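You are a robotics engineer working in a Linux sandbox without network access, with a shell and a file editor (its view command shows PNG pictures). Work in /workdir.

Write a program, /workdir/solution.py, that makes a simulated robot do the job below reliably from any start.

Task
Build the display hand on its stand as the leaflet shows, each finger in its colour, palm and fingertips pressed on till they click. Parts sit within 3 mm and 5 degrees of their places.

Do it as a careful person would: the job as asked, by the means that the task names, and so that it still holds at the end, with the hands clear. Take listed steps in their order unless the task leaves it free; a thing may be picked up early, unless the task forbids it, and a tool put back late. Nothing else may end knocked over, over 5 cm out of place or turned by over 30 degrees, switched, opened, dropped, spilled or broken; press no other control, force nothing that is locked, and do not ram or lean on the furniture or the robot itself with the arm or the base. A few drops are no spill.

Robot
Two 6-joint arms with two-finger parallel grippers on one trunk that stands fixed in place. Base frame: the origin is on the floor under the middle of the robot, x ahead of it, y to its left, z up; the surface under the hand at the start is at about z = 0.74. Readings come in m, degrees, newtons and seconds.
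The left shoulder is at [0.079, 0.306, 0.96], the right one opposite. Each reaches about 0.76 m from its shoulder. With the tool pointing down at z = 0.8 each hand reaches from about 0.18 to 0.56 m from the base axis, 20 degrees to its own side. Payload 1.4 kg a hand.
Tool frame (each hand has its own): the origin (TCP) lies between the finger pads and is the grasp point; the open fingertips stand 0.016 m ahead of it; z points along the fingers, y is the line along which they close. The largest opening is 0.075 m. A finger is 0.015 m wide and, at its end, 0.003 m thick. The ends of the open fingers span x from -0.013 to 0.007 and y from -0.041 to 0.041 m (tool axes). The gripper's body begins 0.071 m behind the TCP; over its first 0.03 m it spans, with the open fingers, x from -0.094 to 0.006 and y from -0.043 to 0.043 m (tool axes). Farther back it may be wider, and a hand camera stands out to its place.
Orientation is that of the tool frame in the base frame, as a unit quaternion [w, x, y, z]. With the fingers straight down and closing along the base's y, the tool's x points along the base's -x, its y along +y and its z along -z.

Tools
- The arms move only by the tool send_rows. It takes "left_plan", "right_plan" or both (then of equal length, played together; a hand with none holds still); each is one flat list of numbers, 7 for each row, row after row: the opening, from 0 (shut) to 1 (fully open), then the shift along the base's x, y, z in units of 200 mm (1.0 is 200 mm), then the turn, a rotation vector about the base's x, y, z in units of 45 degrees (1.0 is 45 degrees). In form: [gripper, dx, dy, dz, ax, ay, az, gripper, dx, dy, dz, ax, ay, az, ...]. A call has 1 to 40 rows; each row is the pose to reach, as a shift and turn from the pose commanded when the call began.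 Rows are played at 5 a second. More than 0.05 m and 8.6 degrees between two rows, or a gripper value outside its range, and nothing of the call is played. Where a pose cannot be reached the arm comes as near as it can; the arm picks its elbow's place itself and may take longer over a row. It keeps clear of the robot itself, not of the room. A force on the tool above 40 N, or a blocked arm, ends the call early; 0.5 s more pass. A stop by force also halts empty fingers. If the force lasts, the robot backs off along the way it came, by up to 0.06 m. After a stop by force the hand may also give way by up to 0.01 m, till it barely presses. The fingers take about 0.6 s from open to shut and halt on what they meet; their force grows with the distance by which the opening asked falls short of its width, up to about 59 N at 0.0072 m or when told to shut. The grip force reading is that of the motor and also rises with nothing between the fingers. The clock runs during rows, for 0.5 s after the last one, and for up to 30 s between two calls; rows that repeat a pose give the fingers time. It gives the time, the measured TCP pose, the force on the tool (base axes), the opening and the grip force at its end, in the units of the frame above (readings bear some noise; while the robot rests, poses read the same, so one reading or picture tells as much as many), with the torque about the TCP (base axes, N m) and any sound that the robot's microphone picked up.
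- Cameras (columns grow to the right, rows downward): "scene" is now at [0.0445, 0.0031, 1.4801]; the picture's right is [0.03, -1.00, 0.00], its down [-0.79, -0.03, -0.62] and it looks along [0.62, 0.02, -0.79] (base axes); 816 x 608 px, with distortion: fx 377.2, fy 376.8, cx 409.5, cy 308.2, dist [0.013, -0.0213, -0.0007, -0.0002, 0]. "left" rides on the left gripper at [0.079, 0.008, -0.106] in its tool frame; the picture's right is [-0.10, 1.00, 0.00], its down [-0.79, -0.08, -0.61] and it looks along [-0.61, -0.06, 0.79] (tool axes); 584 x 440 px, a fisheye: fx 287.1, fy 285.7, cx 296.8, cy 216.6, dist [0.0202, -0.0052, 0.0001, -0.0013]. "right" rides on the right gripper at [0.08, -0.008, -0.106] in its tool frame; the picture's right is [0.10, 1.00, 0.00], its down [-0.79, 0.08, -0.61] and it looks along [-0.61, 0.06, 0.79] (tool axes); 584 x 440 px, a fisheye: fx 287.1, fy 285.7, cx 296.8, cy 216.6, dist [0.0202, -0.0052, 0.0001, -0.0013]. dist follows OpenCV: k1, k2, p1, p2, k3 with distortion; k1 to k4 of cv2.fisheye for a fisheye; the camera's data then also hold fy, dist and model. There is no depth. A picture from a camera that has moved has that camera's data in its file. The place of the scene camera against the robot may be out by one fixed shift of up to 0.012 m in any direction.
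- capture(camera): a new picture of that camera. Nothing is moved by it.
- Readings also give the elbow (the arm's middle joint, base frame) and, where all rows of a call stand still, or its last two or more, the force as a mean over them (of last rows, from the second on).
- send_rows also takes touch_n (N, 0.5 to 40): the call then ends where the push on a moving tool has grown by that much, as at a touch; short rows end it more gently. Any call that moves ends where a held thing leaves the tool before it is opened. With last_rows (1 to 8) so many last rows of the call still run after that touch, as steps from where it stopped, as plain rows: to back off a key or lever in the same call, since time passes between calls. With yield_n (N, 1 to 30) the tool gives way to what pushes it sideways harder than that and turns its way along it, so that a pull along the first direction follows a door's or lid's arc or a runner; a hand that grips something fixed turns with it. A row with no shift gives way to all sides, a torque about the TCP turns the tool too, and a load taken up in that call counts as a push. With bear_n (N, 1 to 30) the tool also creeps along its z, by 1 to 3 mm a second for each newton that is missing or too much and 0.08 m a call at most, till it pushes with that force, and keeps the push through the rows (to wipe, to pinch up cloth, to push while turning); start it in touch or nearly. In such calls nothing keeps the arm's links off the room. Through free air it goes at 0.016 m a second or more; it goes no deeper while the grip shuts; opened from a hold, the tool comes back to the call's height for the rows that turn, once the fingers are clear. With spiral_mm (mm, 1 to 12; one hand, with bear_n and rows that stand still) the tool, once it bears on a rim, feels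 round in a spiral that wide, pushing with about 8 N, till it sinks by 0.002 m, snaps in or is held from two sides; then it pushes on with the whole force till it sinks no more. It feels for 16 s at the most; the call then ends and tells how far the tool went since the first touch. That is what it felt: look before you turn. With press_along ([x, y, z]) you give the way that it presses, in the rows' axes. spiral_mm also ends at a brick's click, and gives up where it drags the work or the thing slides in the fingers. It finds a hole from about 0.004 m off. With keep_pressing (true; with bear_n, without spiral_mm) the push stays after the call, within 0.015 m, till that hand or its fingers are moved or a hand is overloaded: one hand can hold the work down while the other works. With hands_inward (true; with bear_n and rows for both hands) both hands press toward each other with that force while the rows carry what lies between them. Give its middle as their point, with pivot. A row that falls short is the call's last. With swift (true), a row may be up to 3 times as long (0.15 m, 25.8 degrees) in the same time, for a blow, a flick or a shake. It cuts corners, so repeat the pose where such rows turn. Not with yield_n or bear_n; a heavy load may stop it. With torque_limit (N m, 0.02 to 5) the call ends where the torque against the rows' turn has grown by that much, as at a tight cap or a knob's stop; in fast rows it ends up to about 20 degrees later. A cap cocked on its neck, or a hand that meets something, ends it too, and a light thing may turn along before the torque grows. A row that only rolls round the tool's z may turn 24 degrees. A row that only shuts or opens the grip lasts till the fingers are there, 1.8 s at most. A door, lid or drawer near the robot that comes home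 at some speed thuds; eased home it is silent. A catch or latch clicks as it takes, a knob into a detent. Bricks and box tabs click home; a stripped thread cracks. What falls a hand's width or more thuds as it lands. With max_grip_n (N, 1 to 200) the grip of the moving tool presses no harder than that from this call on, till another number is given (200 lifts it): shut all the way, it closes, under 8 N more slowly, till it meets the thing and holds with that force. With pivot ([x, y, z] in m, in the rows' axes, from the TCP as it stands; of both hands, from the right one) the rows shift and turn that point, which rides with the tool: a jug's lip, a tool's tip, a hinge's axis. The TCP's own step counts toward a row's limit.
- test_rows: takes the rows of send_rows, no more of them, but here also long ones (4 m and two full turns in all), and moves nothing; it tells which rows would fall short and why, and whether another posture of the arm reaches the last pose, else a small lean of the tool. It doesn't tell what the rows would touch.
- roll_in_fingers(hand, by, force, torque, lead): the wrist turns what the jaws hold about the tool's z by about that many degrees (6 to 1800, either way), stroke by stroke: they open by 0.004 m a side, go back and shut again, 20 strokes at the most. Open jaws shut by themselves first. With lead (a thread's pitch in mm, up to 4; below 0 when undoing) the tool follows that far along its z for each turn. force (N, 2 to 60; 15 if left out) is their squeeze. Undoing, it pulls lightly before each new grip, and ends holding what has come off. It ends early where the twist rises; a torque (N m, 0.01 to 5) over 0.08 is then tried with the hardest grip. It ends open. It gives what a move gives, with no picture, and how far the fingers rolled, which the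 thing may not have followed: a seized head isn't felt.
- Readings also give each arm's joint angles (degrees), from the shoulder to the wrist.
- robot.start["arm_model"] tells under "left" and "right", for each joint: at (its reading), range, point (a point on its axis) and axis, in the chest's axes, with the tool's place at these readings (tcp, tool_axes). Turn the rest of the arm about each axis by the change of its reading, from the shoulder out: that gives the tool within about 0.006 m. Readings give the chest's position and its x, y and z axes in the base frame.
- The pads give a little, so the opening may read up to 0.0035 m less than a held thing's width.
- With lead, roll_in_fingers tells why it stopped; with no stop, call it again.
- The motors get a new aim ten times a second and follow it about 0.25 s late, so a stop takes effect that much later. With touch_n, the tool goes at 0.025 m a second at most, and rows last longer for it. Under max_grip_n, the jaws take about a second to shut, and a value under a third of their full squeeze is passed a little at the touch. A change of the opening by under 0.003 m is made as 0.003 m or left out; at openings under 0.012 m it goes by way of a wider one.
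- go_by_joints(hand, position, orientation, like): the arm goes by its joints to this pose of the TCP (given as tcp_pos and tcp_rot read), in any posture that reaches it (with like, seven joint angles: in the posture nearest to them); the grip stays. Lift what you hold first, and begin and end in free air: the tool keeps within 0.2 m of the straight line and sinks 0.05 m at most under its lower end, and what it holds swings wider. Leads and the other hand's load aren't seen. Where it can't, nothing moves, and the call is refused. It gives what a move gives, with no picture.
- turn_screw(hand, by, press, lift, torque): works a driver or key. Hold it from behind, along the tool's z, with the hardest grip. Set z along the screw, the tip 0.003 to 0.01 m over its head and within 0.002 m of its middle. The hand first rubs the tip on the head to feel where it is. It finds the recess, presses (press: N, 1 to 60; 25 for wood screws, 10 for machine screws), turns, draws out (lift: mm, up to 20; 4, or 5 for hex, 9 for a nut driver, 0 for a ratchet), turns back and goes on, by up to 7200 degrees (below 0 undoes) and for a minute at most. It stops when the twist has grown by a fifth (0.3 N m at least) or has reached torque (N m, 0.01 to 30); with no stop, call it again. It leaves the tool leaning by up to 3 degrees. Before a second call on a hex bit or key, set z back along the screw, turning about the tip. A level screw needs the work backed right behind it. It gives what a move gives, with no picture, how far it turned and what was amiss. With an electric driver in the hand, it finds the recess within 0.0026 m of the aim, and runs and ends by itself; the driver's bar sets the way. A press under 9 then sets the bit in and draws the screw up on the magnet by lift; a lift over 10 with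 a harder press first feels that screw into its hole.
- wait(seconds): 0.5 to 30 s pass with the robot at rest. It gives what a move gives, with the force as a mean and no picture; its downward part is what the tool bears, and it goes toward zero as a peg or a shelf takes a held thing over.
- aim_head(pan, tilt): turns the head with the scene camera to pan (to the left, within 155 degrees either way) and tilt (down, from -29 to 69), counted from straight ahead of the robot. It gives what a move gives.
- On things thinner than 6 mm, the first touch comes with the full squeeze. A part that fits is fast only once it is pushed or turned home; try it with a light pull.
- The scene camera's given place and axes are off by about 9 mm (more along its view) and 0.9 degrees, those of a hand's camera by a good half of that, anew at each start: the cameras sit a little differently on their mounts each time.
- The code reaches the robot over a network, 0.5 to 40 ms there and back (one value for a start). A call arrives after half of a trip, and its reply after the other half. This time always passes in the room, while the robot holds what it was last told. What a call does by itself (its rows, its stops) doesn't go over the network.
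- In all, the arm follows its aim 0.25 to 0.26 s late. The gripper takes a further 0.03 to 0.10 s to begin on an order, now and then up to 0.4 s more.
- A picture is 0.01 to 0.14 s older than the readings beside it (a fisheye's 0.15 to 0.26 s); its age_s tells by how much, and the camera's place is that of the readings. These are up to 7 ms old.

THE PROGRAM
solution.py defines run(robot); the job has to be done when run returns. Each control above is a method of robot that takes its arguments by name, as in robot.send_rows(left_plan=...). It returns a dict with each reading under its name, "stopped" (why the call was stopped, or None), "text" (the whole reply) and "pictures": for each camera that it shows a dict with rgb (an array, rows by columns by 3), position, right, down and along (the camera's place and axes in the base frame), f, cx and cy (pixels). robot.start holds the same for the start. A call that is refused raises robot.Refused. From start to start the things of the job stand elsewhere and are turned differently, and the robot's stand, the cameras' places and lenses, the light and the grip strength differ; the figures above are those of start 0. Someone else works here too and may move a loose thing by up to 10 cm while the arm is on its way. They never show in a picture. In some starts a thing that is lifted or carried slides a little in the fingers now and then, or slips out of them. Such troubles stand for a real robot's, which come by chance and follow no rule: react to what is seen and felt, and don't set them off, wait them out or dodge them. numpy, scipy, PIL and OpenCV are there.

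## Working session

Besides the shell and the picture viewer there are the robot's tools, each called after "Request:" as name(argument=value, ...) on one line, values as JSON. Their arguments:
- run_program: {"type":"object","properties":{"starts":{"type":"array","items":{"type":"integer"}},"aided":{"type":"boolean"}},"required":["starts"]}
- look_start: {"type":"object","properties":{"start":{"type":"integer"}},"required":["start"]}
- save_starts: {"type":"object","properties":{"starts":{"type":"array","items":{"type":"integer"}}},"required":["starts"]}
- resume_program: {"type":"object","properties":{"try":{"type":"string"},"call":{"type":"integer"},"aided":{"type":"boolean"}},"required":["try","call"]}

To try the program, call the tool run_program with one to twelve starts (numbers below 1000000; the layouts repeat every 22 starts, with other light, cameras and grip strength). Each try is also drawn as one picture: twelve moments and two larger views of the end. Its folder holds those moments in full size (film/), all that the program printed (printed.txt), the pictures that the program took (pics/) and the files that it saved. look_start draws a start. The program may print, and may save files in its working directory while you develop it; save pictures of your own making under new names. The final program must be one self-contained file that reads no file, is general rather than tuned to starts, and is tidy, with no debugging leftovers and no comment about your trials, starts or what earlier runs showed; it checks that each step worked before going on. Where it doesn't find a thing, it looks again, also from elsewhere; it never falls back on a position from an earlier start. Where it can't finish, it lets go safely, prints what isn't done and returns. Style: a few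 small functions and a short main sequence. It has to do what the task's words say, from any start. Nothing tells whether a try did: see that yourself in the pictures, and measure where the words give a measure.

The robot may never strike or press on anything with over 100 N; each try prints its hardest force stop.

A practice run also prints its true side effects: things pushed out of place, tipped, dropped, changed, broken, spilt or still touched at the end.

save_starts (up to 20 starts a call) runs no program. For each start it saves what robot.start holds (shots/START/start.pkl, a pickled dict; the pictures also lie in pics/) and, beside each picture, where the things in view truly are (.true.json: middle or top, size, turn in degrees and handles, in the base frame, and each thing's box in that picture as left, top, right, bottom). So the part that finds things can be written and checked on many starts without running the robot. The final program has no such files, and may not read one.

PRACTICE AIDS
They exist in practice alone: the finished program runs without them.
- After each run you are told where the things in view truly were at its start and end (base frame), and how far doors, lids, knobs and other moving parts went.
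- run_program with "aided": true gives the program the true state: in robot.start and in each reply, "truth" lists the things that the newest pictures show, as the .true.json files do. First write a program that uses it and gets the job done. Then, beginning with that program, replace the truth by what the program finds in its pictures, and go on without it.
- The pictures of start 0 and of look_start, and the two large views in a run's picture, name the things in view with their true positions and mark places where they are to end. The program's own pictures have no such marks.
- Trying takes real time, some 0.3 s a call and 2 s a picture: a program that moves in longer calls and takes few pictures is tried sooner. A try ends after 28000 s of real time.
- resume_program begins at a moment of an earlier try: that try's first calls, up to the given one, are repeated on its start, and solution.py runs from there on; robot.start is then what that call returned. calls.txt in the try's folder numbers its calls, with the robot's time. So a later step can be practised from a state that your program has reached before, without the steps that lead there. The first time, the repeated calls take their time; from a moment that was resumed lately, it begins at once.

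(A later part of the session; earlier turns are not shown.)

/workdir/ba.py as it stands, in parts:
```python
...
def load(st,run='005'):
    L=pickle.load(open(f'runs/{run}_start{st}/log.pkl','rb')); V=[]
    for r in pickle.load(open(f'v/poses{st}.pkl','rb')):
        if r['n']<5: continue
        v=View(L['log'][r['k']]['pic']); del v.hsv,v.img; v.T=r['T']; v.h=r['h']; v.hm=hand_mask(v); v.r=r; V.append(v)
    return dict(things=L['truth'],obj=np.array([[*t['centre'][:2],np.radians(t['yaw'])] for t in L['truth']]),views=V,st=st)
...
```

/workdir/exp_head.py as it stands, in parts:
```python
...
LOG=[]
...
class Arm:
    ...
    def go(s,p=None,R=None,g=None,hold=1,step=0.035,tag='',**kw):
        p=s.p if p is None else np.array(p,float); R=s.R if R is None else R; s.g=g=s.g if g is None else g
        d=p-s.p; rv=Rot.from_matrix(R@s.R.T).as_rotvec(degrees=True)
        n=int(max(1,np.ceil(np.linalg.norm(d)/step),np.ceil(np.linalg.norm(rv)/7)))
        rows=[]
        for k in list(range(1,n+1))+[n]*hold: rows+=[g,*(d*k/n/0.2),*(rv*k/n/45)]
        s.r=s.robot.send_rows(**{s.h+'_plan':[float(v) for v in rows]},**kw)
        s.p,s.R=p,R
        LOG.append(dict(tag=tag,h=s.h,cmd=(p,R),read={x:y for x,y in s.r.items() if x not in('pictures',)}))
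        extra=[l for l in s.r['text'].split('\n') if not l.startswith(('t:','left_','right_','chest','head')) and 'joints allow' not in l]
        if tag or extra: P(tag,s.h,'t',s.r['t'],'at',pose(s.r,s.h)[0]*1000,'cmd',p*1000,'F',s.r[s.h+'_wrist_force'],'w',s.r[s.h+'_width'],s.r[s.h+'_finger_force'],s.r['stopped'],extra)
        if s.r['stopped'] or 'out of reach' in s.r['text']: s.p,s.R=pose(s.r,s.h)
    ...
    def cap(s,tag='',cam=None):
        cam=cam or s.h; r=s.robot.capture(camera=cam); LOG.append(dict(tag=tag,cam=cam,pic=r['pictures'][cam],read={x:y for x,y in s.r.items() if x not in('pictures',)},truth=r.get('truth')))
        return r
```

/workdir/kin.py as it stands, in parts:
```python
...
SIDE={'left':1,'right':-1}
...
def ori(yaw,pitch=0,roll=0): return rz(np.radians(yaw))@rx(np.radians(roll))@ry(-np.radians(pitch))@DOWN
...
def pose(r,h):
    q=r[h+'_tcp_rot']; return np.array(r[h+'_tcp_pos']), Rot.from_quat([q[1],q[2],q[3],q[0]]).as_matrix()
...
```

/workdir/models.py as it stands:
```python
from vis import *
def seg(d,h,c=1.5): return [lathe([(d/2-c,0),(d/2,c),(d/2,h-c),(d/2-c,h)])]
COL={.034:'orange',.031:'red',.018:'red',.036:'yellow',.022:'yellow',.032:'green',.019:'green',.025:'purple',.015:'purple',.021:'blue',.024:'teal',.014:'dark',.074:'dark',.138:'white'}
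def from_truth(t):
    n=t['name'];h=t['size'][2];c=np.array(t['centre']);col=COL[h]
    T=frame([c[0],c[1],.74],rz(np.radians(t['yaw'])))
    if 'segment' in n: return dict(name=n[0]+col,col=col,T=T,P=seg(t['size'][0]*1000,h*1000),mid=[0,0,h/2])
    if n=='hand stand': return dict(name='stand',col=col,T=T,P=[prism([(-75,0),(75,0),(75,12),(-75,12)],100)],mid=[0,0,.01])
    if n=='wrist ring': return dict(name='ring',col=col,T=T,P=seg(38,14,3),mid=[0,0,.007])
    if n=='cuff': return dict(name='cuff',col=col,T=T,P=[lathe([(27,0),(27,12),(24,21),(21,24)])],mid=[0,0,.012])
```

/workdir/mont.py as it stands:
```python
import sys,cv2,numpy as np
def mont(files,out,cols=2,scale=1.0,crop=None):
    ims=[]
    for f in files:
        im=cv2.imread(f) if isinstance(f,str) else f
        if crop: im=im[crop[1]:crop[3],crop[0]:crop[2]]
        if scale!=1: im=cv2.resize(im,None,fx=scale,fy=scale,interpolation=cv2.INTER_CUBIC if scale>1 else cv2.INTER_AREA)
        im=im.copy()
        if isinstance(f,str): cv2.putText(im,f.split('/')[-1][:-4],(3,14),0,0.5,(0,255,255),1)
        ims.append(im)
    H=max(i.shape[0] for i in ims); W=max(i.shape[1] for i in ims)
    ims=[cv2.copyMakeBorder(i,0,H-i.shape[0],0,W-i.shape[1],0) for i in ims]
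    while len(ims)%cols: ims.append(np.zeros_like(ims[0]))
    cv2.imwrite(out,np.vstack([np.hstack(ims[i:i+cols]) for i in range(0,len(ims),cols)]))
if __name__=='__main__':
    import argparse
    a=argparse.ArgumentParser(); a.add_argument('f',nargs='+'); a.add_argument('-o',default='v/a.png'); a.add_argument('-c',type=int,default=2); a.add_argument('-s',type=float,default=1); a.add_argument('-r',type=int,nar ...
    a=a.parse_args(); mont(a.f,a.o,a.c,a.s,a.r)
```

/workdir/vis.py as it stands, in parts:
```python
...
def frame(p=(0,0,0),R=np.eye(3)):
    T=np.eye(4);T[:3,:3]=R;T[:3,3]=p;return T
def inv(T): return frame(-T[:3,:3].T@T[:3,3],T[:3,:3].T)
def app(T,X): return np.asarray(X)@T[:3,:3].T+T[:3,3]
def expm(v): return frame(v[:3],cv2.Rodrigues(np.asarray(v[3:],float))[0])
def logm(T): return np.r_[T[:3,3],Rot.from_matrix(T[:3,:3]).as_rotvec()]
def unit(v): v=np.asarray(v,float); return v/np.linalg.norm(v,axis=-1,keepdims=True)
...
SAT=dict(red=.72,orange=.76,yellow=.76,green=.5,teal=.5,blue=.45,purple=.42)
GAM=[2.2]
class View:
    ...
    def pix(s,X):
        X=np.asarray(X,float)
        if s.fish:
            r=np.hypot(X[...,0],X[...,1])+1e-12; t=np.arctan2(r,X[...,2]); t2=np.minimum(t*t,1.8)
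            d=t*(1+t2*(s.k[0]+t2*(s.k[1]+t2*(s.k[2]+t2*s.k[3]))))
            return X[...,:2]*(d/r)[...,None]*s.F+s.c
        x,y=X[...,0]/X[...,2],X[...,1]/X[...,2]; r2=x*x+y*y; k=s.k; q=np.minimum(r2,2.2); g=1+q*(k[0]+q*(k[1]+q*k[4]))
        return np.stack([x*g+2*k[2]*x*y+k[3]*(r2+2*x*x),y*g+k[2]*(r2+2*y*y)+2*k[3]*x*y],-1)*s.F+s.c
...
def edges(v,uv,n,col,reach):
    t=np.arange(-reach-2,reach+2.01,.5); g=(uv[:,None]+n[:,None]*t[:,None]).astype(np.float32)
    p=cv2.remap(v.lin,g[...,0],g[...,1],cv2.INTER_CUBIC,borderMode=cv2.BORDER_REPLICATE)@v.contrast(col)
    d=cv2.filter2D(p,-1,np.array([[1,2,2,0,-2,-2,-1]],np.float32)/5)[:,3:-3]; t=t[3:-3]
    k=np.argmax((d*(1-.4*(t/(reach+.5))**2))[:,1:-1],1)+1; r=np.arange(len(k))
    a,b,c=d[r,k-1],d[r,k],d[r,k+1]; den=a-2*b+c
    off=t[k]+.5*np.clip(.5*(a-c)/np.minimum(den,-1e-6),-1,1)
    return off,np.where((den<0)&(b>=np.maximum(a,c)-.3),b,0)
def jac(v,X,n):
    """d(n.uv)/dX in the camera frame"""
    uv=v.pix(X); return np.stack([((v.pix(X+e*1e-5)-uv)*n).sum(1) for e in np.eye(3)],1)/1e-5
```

View /workdir/v/a.png

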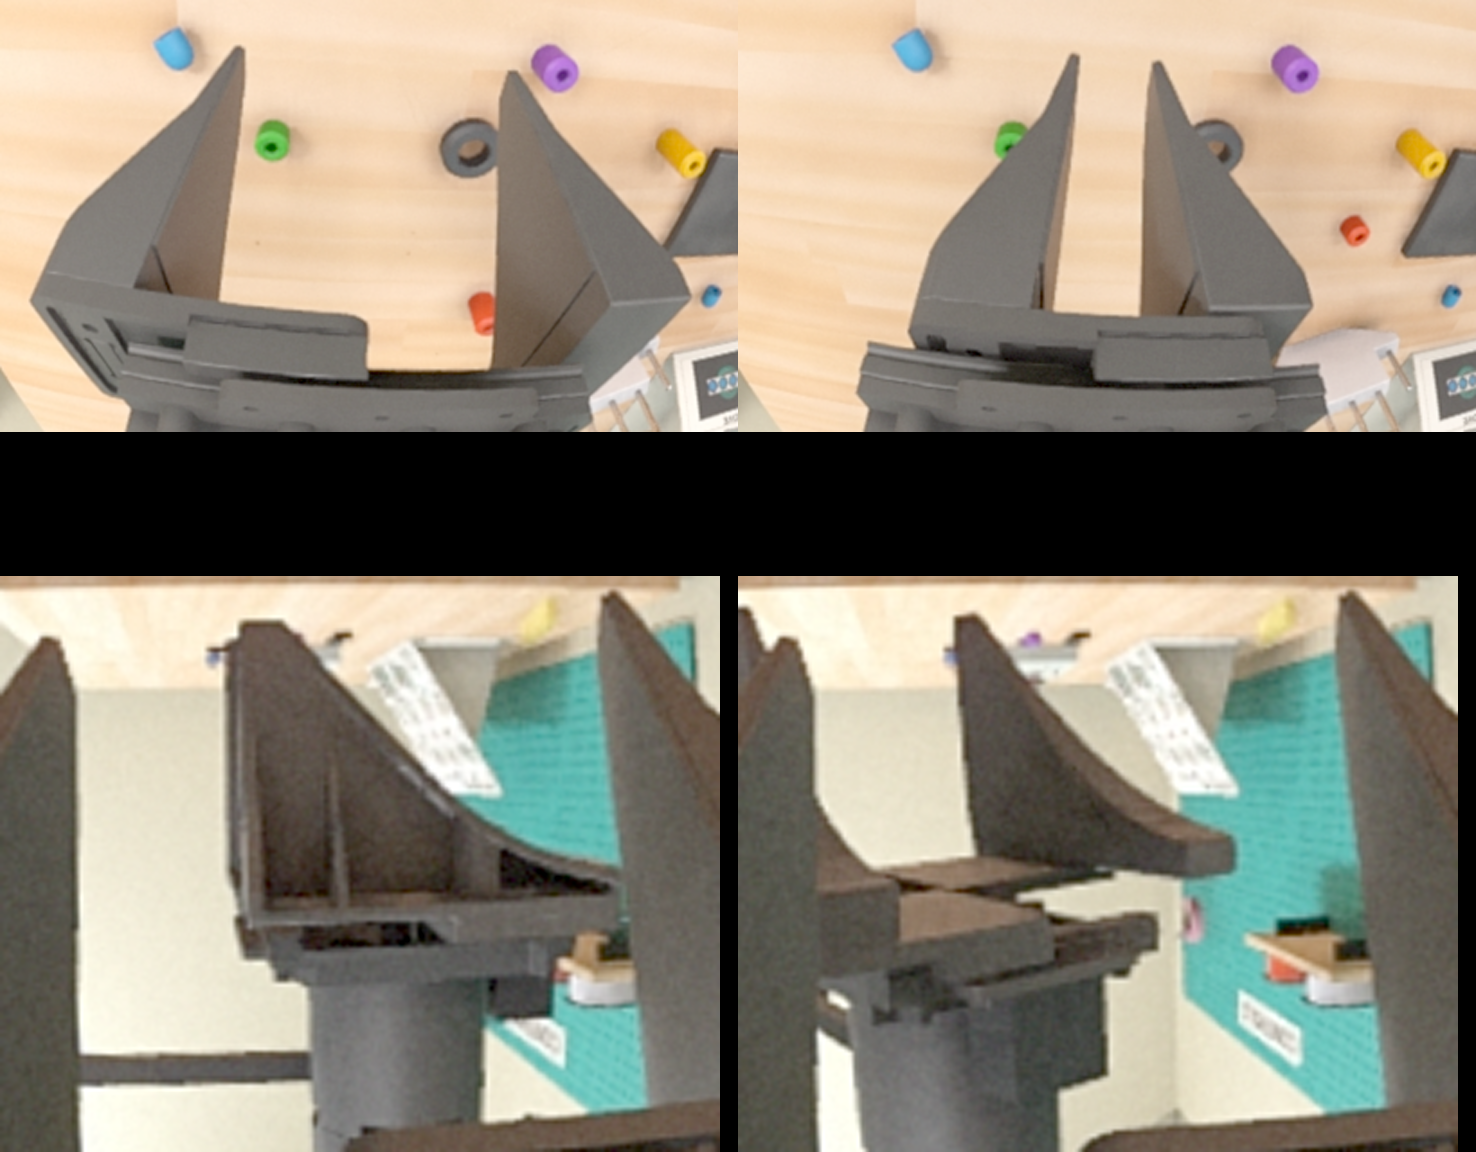

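```bash
cd /workdir; sed -i 's/^GAM=\[2.2\]/GAM=[1.4]/' vis.py; cat > t8.py <<'EOF'
import pickle
from vis import *
from mont import mont
import scipy.sparse as sp, scipy.sparse.linalg as spl
np.set_printoptions(precision=2,suppress=True,linewidth=200)
# vertices (x, thickness, z) from the outer base round the tip to the far edge of the inner face
F=np.array([(5,26,-52),(5,25,-42),(5,17,-28),(5,9.5,-13),(5,5.5,0),(5,2.5,15),(5,0,16),(-6,0,16),(-18,0,1),(-32,0,-14),(-48,0,-29)],float)
def samp(F,w):
    out=[]
    for s in (1,-1):
        for i in range(len(F)-1):
            n=max(2,int(np.linalg.norm(F[i+1]-F[i])/1.7)); out+=[(s,i,f) for f in (np.arange(n)+.5)/n]
    s,i,f=np.array(out).T; i=i.astype(int); P=(F[i]*(1-f[:,None])+F[i+1]*f[:,None])/1000; E=F[i+1]-F[i]
    P[:,1]=s*(P[:,1]+w/2); E[:,1]*=s
    return P,unit(E),s,i,f
def proj(v,F):
    P,E,s,i,f=samp(F,v.w); X=app(inv(v.M),P); uv=v.pix(X); t=unit(v.pix(X+E@v.M[:3,:3]*1e-4)-uv)
    return X,uv,np.c_[-t[:,1],t[:,0]]*s[:,None],s,i,f
def coarse(v,F):
    X,uv,n,*_=proj(v,F); g=np.mgrid[-16:17:2,-16:17:2,-20:21:2].reshape(3,-1).T/1000; U=v.pix(X[None,::2]+g[:,None]); n=n[::2]
    b=np.minimum(cv2.GaussianBlur(v.img.max(2),(0,0),1.5),150)
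    f=lambda U:cv2.remap(b,U[...,0].astype(np.float32),U[...,1].astype(np.float32),1)
    sc=(f(U+3*n)-f(U-3*n)).mean(1)-np.linalg.norm(g,axis=1)*100; v.M=v.M@frame(-g[sc.argmax()])
V=[]
for st in range(22):
    s=pickle.load(open(f'shots/{st}/start.pkl','rb'))
    for h in SIDE:
        v=View(s['pictures'][h]); v.M0=inv(frame(*pose(s,h)))@v.T0; v.M=v.M0.copy(); v.w=s[h+'_width']; v.g=len(V); v.st=(st,h); coarse(v,F); V.append(v)
for e in pickle.load(open('runs/006_start0/log.pkl','rb')):
    if 'pic' in e and e['tag']=='fing' and e['read']['right_width']>.01:
        for rep in range(3): v=View(e['pic']); v.M0=V[1].M0; v.M=V[1].M.copy(); v.w=e['read']['right_width']; v.g=1; v.st='f'; V.append(v)
F0=F.copy(); nF=F.size; N=nF+6*44
free=np.ones(F.shape)*3; free[:,2]=.01; free[6:,1]=.01; free[:2,2]=3; free[5,2]=.5; free[:7,0]=1.5; free[8:,0]=6
for reach in (6,4,3,3,2,2):
    H=np.zeros((N,N)); b=np.zeros(N); es=[];ii=[]
    for v in V:
        X,uv,n,s,i,f=proj(v,F); off,st=edges(v,uv,n,'dark',reach); off=off+.45; g=jac(v,X,n); gt=g@v.M[:3,:3].T/1000; gt[:,1]*=s
        J=np.zeros((len(X),N)); r=np.arange(len(X))
        for c in range(3): J[r,3*i+c]+=gt[:,c]*(1-f); J[r,3*i+3+c]+=gt[:,c]*f
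        J[:,nF+6*v.g:nF+6*v.g+6]=np.c_[g,np.cross(X,g)]
        w=(st>25)/(1+(off/(reach/2))**2)**2/.7**2; H+=J.T@(J*w[:,None]); b+=J.T@(w*off); es.append(off[st>25]); ii.append(i[st>25])
    pw=np.r_[1/free.ravel()**2,np.tile([1/.005**2]*3+[1/.004**2]*3,44)]; pr=np.r_[(F0-F).ravel(),np.concatenate([logm(inv(v.M0)@v.M) for v in V[:44]])]
    x=np.linalg.solve(H+np.diag(pw),b+pw*pr); F+=x[:nF].reshape(-1,3)
    for v in V: v.M=v.M@inv(expm(x[nF+6*v.g:nF+6*v.g+6]))
e=np.concatenate(es);ii=np.concatenate(ii); print([round(float(np.median(np.abs(e[ii==k]))*1.48),2) for k in range(len(F)-1)]); print(F.round(1).tolist())
D=np.array([logm(inv(v.M0)@v.M) for v in V[:44]])*[1000,1000,1000,57.3,57.3,57.3]; print(D.mean(0),D.std(0),np.abs(D).max(0))
for k in (0,1,26,27,38,39): print(V[k].st,D[k])
ims=[]
for v in (V[15],V[23],V[-1],V[8]):
    im=cv2.resize(v.pic['rgb'][...,::-1],None,fx=1.7,fy=1.7,interpolation=cv2.INTER_CUBIC)
    for u in proj(v,F)[1]: cv2.circle(im,tuple(map(int,np.round((u+.5)*1.7-.5))),0,(0,255,255),-1)
    ims.append(im[270:650,120:900])
mont(ims,'v/a.png',2)
EOF
time python3 t8.py
```

```text
[0.24, 0.11, 0.1, 0.13, 0.12, 0.18, 0.15, 0.2, 0.17, 0.5]
[[6.5, 23.2, -52.1], [6.1, 21.3, -45.9], [6.1, 13.9, -28.0], [6.1, 7.6, -13.0], [5.5, 5.6, -0.0], [5.9, 2.6, 15.3], [4.6, 0.0, 16.0], [-6.0, -0.0, 16.0], [-19.3, -0.0, 1.0], [-28.8, 0.0, -14.0], [-38.9, 0.0, -29.0]]
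[ 0.54  1.24  1.13 -0.    0.06 -0.01] [3.03 3.49 5.61 0.21 0.13 0.29] [ 8.06  8.28 15.06  0.57  0.37  0.65]
(0, 'left') [ 3.84  3.11  3.19 -0.02  0.01 -0.14]
(0, 'right') [-1.59 -1.55 -2.4   0.57  0.17 -0.21]
(13, 'left') [ 2.56 -5.55  1.94  0.11  0.08  0.04]
(13, 'right') [ 1.73  1.32 -0.74 -0.09  0.17 -0.01]
(19, 'left') [  5.23   0.28 -10.14  -0.2   -0.14   0.12]
(19, 'right') [ 2.6  -5.12  7.77 -0.27  0.08  0.18]
real	0m3.260s
user	0m3.265s
sys	0m0.805s
```

View /workdir/v/a.png

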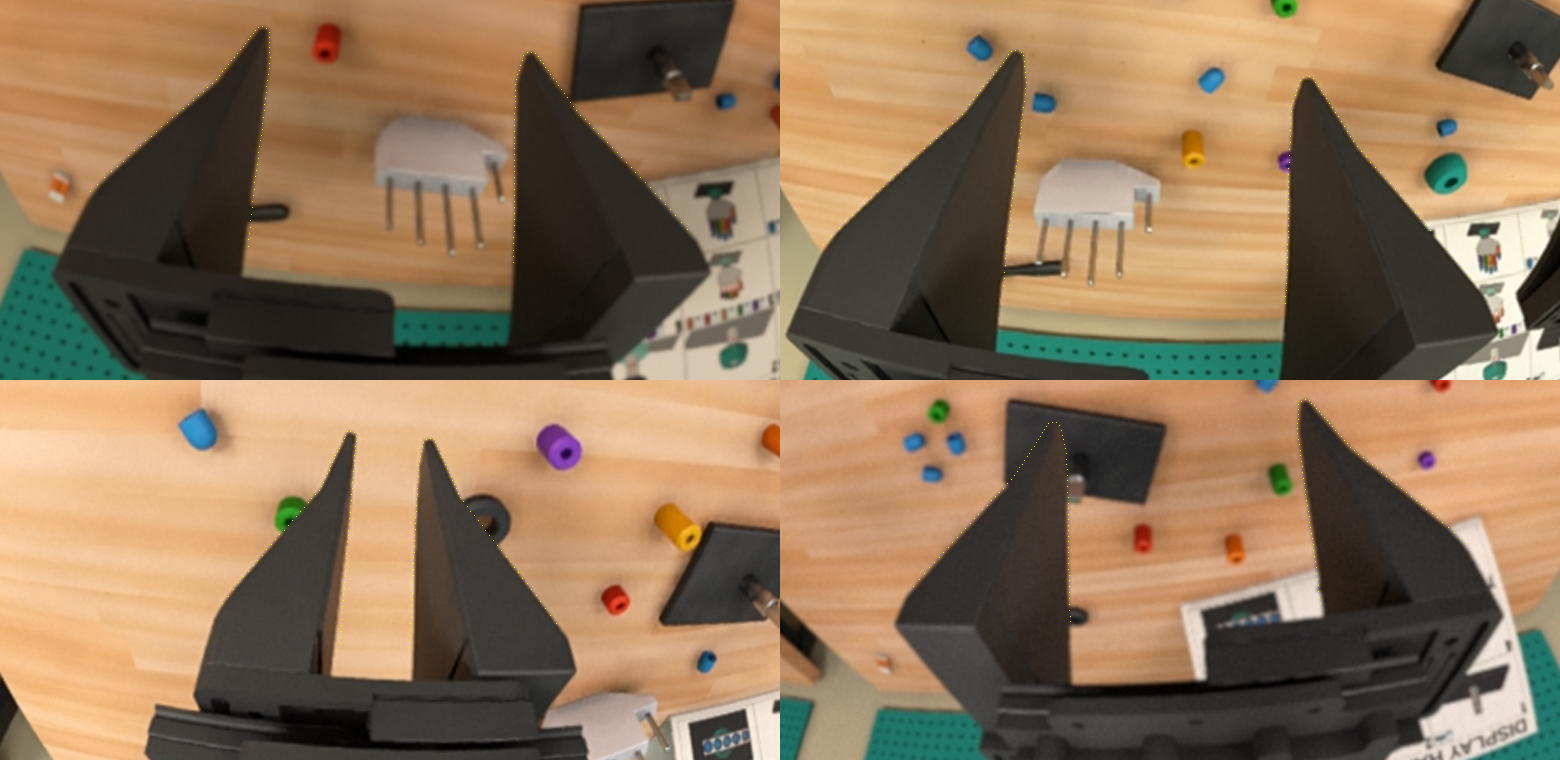

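```bash
cd /workdir; (cat kin.py | sed '/^if __name__/,$d'; cat exp_head.py; cat <<'EOF'
def run(robot):
    A=Arm(robot,'right')
    A.go([.42,-.12,.92],ori(-5,10)); A.go([.474,-.046,.86],ori(-5,10)); A.go([.476,-.046,.797],step=.01); A.cap('a')
    A.go(hold=3,tag='before'); A.go(g=0,hold=6,tag='grip'); A.cap('b')
    A.go([.476,-.046,.87],step=.01,hold=3,tag='lift'); A.go(hold=3,tag='still'); A.cap('c')
    A.go([.42,.01,.87],ori(60,10),step=.01,hold=3,tag='turn'); A.cap('d')
    A.go([.42,.01,.80],step=.005,touch_n=4,tag='down'); A.go(g=1,hold=4); A.go([.42,.01,.92]); A.cap('e')
    pickle.dump(LOG,open('log.pkl','wb'))
EOF
) > solution.py
```

```text
(no output)
```

Request:
run_program(starts=[0])

```text
start 0: the program ran to its end; ended at 22 s after 16 calls; force stops 0; side effects: none; picture: runs/007_start0/film.png
truly, at the start (base frame, m): hand stand middle [0.476, -0.042, 0.777], turned -95.0 degrees; cuff middle [0.325, 0.005, 0.752], turned -53.0 degrees; wrist ring middle [0.423, -0.303, 0.747], turned 41.0 degrees; long finger segment middle [0.346, -0.074, 0.757], turned 131.0 degrees; long finger segment middle [0.562, -0.266, 0.755], turned -97.0 degrees; short finger segment middle [0.488, -0.18, 0.749], turned 12.0 degrees; long finger segment middle [0.416, -0.158, 0.758], turned -103.0 degrees; short finger segment middle [0.46, 0.37, 0.751], turned -42.0 degrees; long finger segment middle [0.369, 0.114, 0.756], turned -92.0 degrees; short finger segment middle [0.421, -0.418, 0.749], turned 13.0 degrees; long finger segment middle [0.366, -0.266, 0.752], turned -19.0 degrees; short finger segment middle [0.427, 0.234, 0.747], turned -82.0 degrees; palm middle [0.629, -0.149, 0.809], turned -69.0 degrees; fingertip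 middle [0.36, 0.375, 0.749], turned -177.0 degrees; fingertip middle [0.506, 0.138, 0.749], turned -61.0 degrees; fingertip middle [0.442, 0.131, 0.749], turned 160.0 degrees
truly, at the end (base frame, m): hand stand middle [0.405, 0.001, 0.777], turned -30.0 degrees; cuff middle [0.289, -0.007, 0.752], turned -63.0 degrees; wrist ring middle [0.423, -0.303, 0.747], turned 41.0 degrees; long finger segment middle [0.346, -0.074, 0.757], turned 131.0 degrees; long finger segment middle [0.562, -0.266, 0.755], turned -97.0 degrees; short finger segment middle [0.488, -0.18, 0.749], turned 12.0 degrees; long finger segment middle [0.416, -0.158, 0.758], turned -103.0 degrees; short finger segment middle [0.46, 0.37, 0.751], turned -42.0 degrees; long finger segment middle [0.369, 0.114, 0.756], turned -92.0 degrees; short finger segment middle [0.421, -0.418, 0.749], turned 13.0 degrees; long finger segment middle [0.366, -0.266, 0.752], turned -19.0 degrees; short finger segment middle [0.427, 0.234, 0.747], turned -82.0 degrees; palm middle [0.629, -0.149, 0.809], turned -69.0 degrees; fingertip middle [0.36, 0.375, 0.749], turned -177.0 degrees; fingertip middle [0.506, 0.138, 0.749], turned -61.0 degrees; fingertip middle [0.442, 0.131, 0.749], turned 160.0 degrees
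```

```bash
cd /workdir; cut -c1-260 runs/007_start0/out.txt; ls runs/007_start0/film; python3 mont.py runs/007_start0/pics/0{05,08,11,13,17}*_right.png -c 3 2>/dev/null || ls runs/007_start0/pics
```

```text
before right t 7.1 at [476.7 -44.5 801.6] cmd [476. -46. 797.] F [-0.2, 0.3, 1.2] w 0.075 0.0 None []
grip right t 9.4 at [477.2 -43.6 797.8] cmd [476. -46. 797.] F [-1.5, -0.6, 0.2] w 0.0178 58.8 None []
lift right t 12.1 at [465.7 -53.6 827.3] cmd [476. -46. 870.] F [-2.3, -1.4, -13.5] w 0.0175 59.1 None []
still right t 13.4 at [465.8 -53.6 827.3] cmd [476. -46. 870.] F [-2.1, -2.2, -13.2] w 0.0175 59.2 None []
turn right t 16.6 at [411.9   0.4 823. ] cmd [420.  10. 870.] F [1.5, 1.8, -13.8] w 0.0173 58.7 None []
down right t 17.9 at [408.8  -1.3 807.5] cmd [420.  10. 800.] F [-3.7, -1.0, -4.0] w 0.0174 58.8 stopped in row 4 (right hand): the force on the tool changed by as much as was asked; the commanded pose now lies on the row's line, as far along as the tool got [
 right t 21.7 at [419.4   7.3 909.7] cmd [420.  10. 920.] F [-1.9, -1.8, 0.0] w 0.0746 0.1 None ['right hand out of reach, approached as far as the arm can: row 4 (row 4: joint 4 at its end (1 is at the shoulder); short by 0.021 m and 0.0 degrees)']
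00_0s.png
01_0s.png
02_6s.png
03_6s.png
04_6s.png
05_12s.png
06_12s.png
07_18s.png
08_18s.png
09_18s.png
10_22s.png
11_22s.png
000_left.json
000_left.png
000_right.json
000_right.png
000_scene.json
000_scene.png
005_right.json
005_right.png
008_right.json
008_right.png
012_right.json
012_right.png
014_right.json
014_right.png
019_right.json
019_right.png
```

View /workdir/runs/007_start0/film.png

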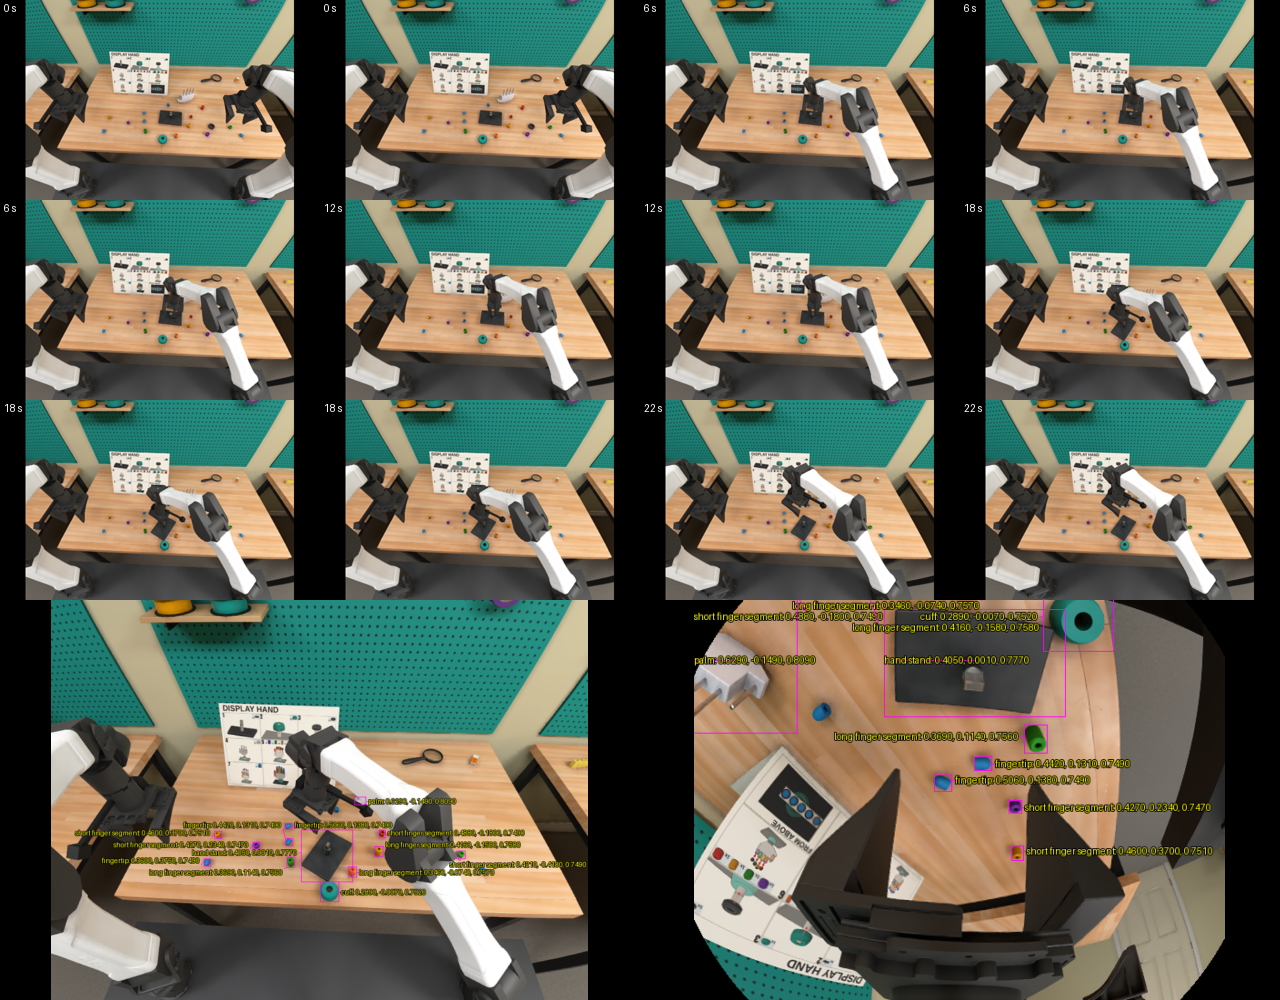

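```bash
cd /workdir; python3 - <<'EOF'
import json,numpy as np
from models import *
for i in range(22):
    T=json.load(open(f'shots/{i}/pics/000_scene.true.json'))['things']; o=[];st=''
    for t in T:
        c=np.array(t['centre'][:2]); d={h:c-[.06,.3*SIDE[h]] for h in SIDE}; h=min(d,key=lambda h:np.linalg.norm(d[h])); r=np.linalg.norm(d[h])
        rel=lambda h:(t['yaw']-np.degrees(np.arctan2(d[h][1],d[h][0]))+90)%180-90
        if t['name'] in('hand stand','palm'): st+=' %s L%.2f/%3d R%.2f/%3d |'%(t['name'][:4],np.linalg.norm(d['left']),rel('left'),np.linalg.norm(d['right']),rel('right'))
        elif r>.6: o.append('%s%s %.3f'%(t['name'][0],COL[t['size'][2]],r))
    C=np.array([t['centre'][:2] for t in T]); D=np.linalg.norm(C[:,None]-C,axis=2)+np.eye(len(C))
    print('%2d'%i,st,'mind %.3f'%D.min(),o)
EOF
```

```text
 0  hand L0.54/-55 R0.49/ 53 | palm L0.72/-30 R0.59/-83 | mind 0.064 []
 1  hand L0.49/-75 R0.56/ 34 | palm L0.59/-29 R0.44/ 81 | mind 0.057 ['sred 0.613']
 2  hand L0.25/-61 R0.54/ 26 | palm L0.66/-38 R0.44/ 78 | mind 0.054 []
 3  hand L0.39/ -8 R0.61/-77 | palm L0.64/-73 R0.43/ 41 | mind 0.049 []
 4  hand L0.49/-81 R0.54/ 27 | palm L0.65/-52 R0.57/ 68 | mind 0.042 ['wdark 0.737']
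 5  hand L0.50/ -1 R0.59/-67 | palm L0.71/ 82 R0.69/ 31 | mind 0.062 []
 6  hand L0.50/-14 R0.56/-83 | palm L0.65/-41 R0.53/ 78 | mind 0.061 ['sgreen 0.602']
 7  hand L0.50/-37 R0.51/ 68 | palm L0.70/-52 R0.55/ 72 | mind 0.055 []
 8  hand L0.53/-58 R0.33/ 36 | palm L0.64/-35 R0.45/ 80 | mind 0.043 ['lred 0.616']
 9  hand L0.33/-79 R0.65/ 34 | palm L0.54/-72 R0.62/ 45 | mind 0.067 []
10  hand L0.51/ 53 R0.50/-19 | palm L0.66/-61 R0.59/ 61 | mind 0.048 ['lred 0.622', 'lpurple 0.676']
11  hand L0.34/-84 R0.62/ 24 | palm L0.71/-44 R0.55/ 80 | mind 0.059 []
12  hand L0.51/ 22 R0.60/-41 | palm L0.54/-23 R0.48/ 85 | mind 0.071 []
13  hand L0.54/-47 R0.40/ 54 | palm L0.79/-82 R0.62/ 49 | mind 0.052 ['fblue 0.603']
14  hand L0.53/-31 R0.56/ 82 | palm L0.75/-62 R0.60/ 66 | mind 0.067 ['wdark 0.653', 'lpurple 0.672']
15  hand L0.50/-28 R0.34/ 61 | palm L0.79/-53 R0.67/ 78 | mind 0.047 []
16  hand L0.48/-47 R0.63/ 69 | palm L0.75/-33 R0.68/-82 | mind 0.055 []
17  hand L0.53/-67 R0.50/ 41 | palm L0.74/-35 R0.47/ 89 | mind 0.047 ['lyellow 0.651', 'lgreen 0.651', 'sgreen 0.609']
18  hand L0.55/-48 R0.44/ 58 | palm L0.77/-12 R0.49/-63 | mind 0.049 ['sgreen 0.623']
19  hand L0.51/-58 R0.55/ 52 | palm L0.71/-69 R0.66/ 58 | mind 0.058 ['lorange 0.608']
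20  hand L0.59/ 36 R0.45/-31 | palm L0.77/-70 R0.50/ 58 | mind 0.068 ['fblue 0.617']
21  hand L0.54/ 39 R0.57/-25 | palm L0.76/-37 R0.62/-87 | mind 0.058 ['fblue 0.694']
```

```bash
cd /workdir; ls; cat kin.py; cat exp_head.py
```

```text
ba.py
exp_head.py
kin.py
models.py
mont.py
pics
runs
shots
solution.py
start0
t1.py
t2.py
t3.py
t4.py
t5.py
t6.py
t7.py
t8.py
v
vis.py
import numpy as np
from scipy.spatial.transform import Rotation as Rot
SIDE={'left':1,'right':-1}
UP=np.array([0,0,1.])
def rx(a): c,s=np.cos(a),np.sin(a); return np.array([[1,0,0],[0,c,-s],[0,s,c]])
def ry(a): c,s=np.cos(a),np.sin(a); return np.array([[c,0,s],[0,1,0],[-s,0,c]])
def rz(a): c,s=np.cos(a),np.sin(a); return np.array([[c,-s,0],[s,c,0],[0,0,1]])
DOWN=np.diag([-1.,1,-1])
def ori(yaw,pitch=0,roll=0): return rz(np.radians(yaw))@rx(np.radians(roll))@ry(-np.radians(pitch))@DOWN
FORE=np.hypot(.245,.06); BEND=np.arctan2(.06,.245)
def fk(h,q,full=False):
    """q: turn, shoulder, elbow, wrist, swing, roll (rad)"""
    R=rz(q[0]); p0=np.array([.06,.3*SIDE[h],.96]); p1=p0+R@[.02,0,0]; ay=R[:,1]
    R=R@ry(q[1]); p2=p1+R@[0,0,.264]
    R=R@ry(q[2]); p3=p2+R@[-.06,0,.245]
    R=R@ry(q[3]); p4=p3+R@[0,0,.0739]; ax=R[:,0]
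    R=R@rx(q[4])@rz(q[5]); p=p4+R@[.044,0,.1663]
    if full: return p,R,np.array([p0,p1,p2,p3,p4,p4]),np.array([UP,ay,ay,ay,ax,R[:,2]])
    return p,R
def ik(h,p,R):
    w=p-R@[.044,0,.1663]-[.06,.3*SIDE[h],.96]
    q0=np.arctan2(w[1],w[0]); M=rz(-q0)@R
    q4=-np.arcsin(M[1,2]); phi=np.arctan2(M[0,2],M[2,2])%(2*np.pi); q5=np.arctan2(M[1,0],M[1,1])
    r=np.hypot(w[0],w[1])-.02-.0739*np.sin(phi); z=w[2]-.0739*np.cos(phi)
    c=(r*r+z*z-.264**2-FORE**2)/(2*.264*FORE)
    if abs(c)>1: return None
    e=np.arccos(c); q1=np.arctan2(r,z)-np.arctan2(FORE*np.sin(e),.264+FORE*np.cos(e)); q2=e+BEND
    return np.array([q0,q1,q2,phi-q1-q2,q4,q5])
LO=np.radians([-140,-88,14,-88,-88,-118]); HI=np.radians([140,118,175,88,88,118])
def margin(h,p,R):
    q=ik(h,np.asarray(p,float),R)
    return -99 if q is None else np.degrees(min((q-LO).min(),(HI-q).min()))
def pose(r,h):
    q=r[h+'_tcp_rot']; return np.array(r[h+'_tcp_pos']), Rot.from_quat([q[1],q[2],q[3],q[0]]).as_matrix()
if __name__=='__main__':
    import pickle
    np.set_printoptions(precision=2,suppress=True,linewidth=170)
    for i in [0,2]:
        s=pickle.load(open(f'shots/{i}/start.pkl','rb'))
        for h in SIDE:
            p,R=pose(s,h); q=ik(h,p,R); print(h,np.degrees(q),s[h+'_joint angles'],(fk(h,q)[0]-p)*1000)
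    for z in [0.755,0.80,0.85,0.89,0.93,0.96,0.99]:
        out=[]
        for pitch in [-40,-20,0,10,20,30,45,60,75,90]:
            ok=[r for r in np.arange(0.1,0.85,0.005) if margin('left',[.06+r,.3,z],ori(0,pitch))>5]
            out.append(f'{pitch}:{min(ok):.2f}-{max(ok):.3f}' if ok else f'{pitch}:--')
        print(z,' '.join(out))
import pickle,time
LOG=[]
def P(*a): print(*a,file=open('out.txt','a'))
np.set_printoptions(precision=2,suppress=True,linewidth=200)
class Arm:
    def __init__(s,robot,h): s.robot=robot;s.h=h;s.r=robot.start;s.p,s.R=pose(s.r,h);s.g=1.
    def go(s,p=None,R=None,g=None,hold=1,step=0.035,tag='',**kw):
        p=s.p if p is None else np.array(p,float); R=s.R if R is None else R; s.g=g=s.g if g is None else g
        d=p-s.p; rv=Rot.from_matrix(R@s.R.T).as_rotvec(degrees=True)
        n=int(max(1,np.ceil(np.linalg.norm(d)/step),np.ceil(np.linalg.norm(rv)/7)))
        rows=[]
        for k in list(range(1,n+1))+[n]*hold: rows+=[g,*(d*k/n/0.2),*(rv*k/n/45)]
        s.r=s.robot.send_rows(**{s.h+'_plan':[float(v) for v in rows]},**kw)
        s.p,s.R=p,R
        LOG.append(dict(tag=tag,h=s.h,cmd=(p,R),read={x:y for x,y in s.r.items() if x not in('pictures',)}))
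        extra=[l for l in s.r['text'].split('\n') if not l.startswith(('t:','left_','right_','chest','head')) and 'joints allow' not in l]
        if tag or extra: P(tag,s.h,'t',s.r['t'],'at',pose(s.r,s.h)[0]*1000,'cmd',p*1000,'F',s.r[s.h+'_wrist_force'],'w',s.r[s.h+'_width'],s.r[s.h+'_finger_force'],s.r['stopped'],extra)
        if s.r['stopped'] or 'out of reach' in s.r['text']: s.p,s.R=pose(s.r,s.h)
    def q(s): return ik(s.h,*pose(s.r,s.h))
    def cap(s,tag='',cam=None):
        cam=cam or s.h; r=s.robot.capture(camera=cam); LOG.append(dict(tag=tag,cam=cam,pic=r['pictures'][cam],read={x:y for x,y in s.r.items() if x not in('pictures',)},truth=r.get('truth')))
        return r
```

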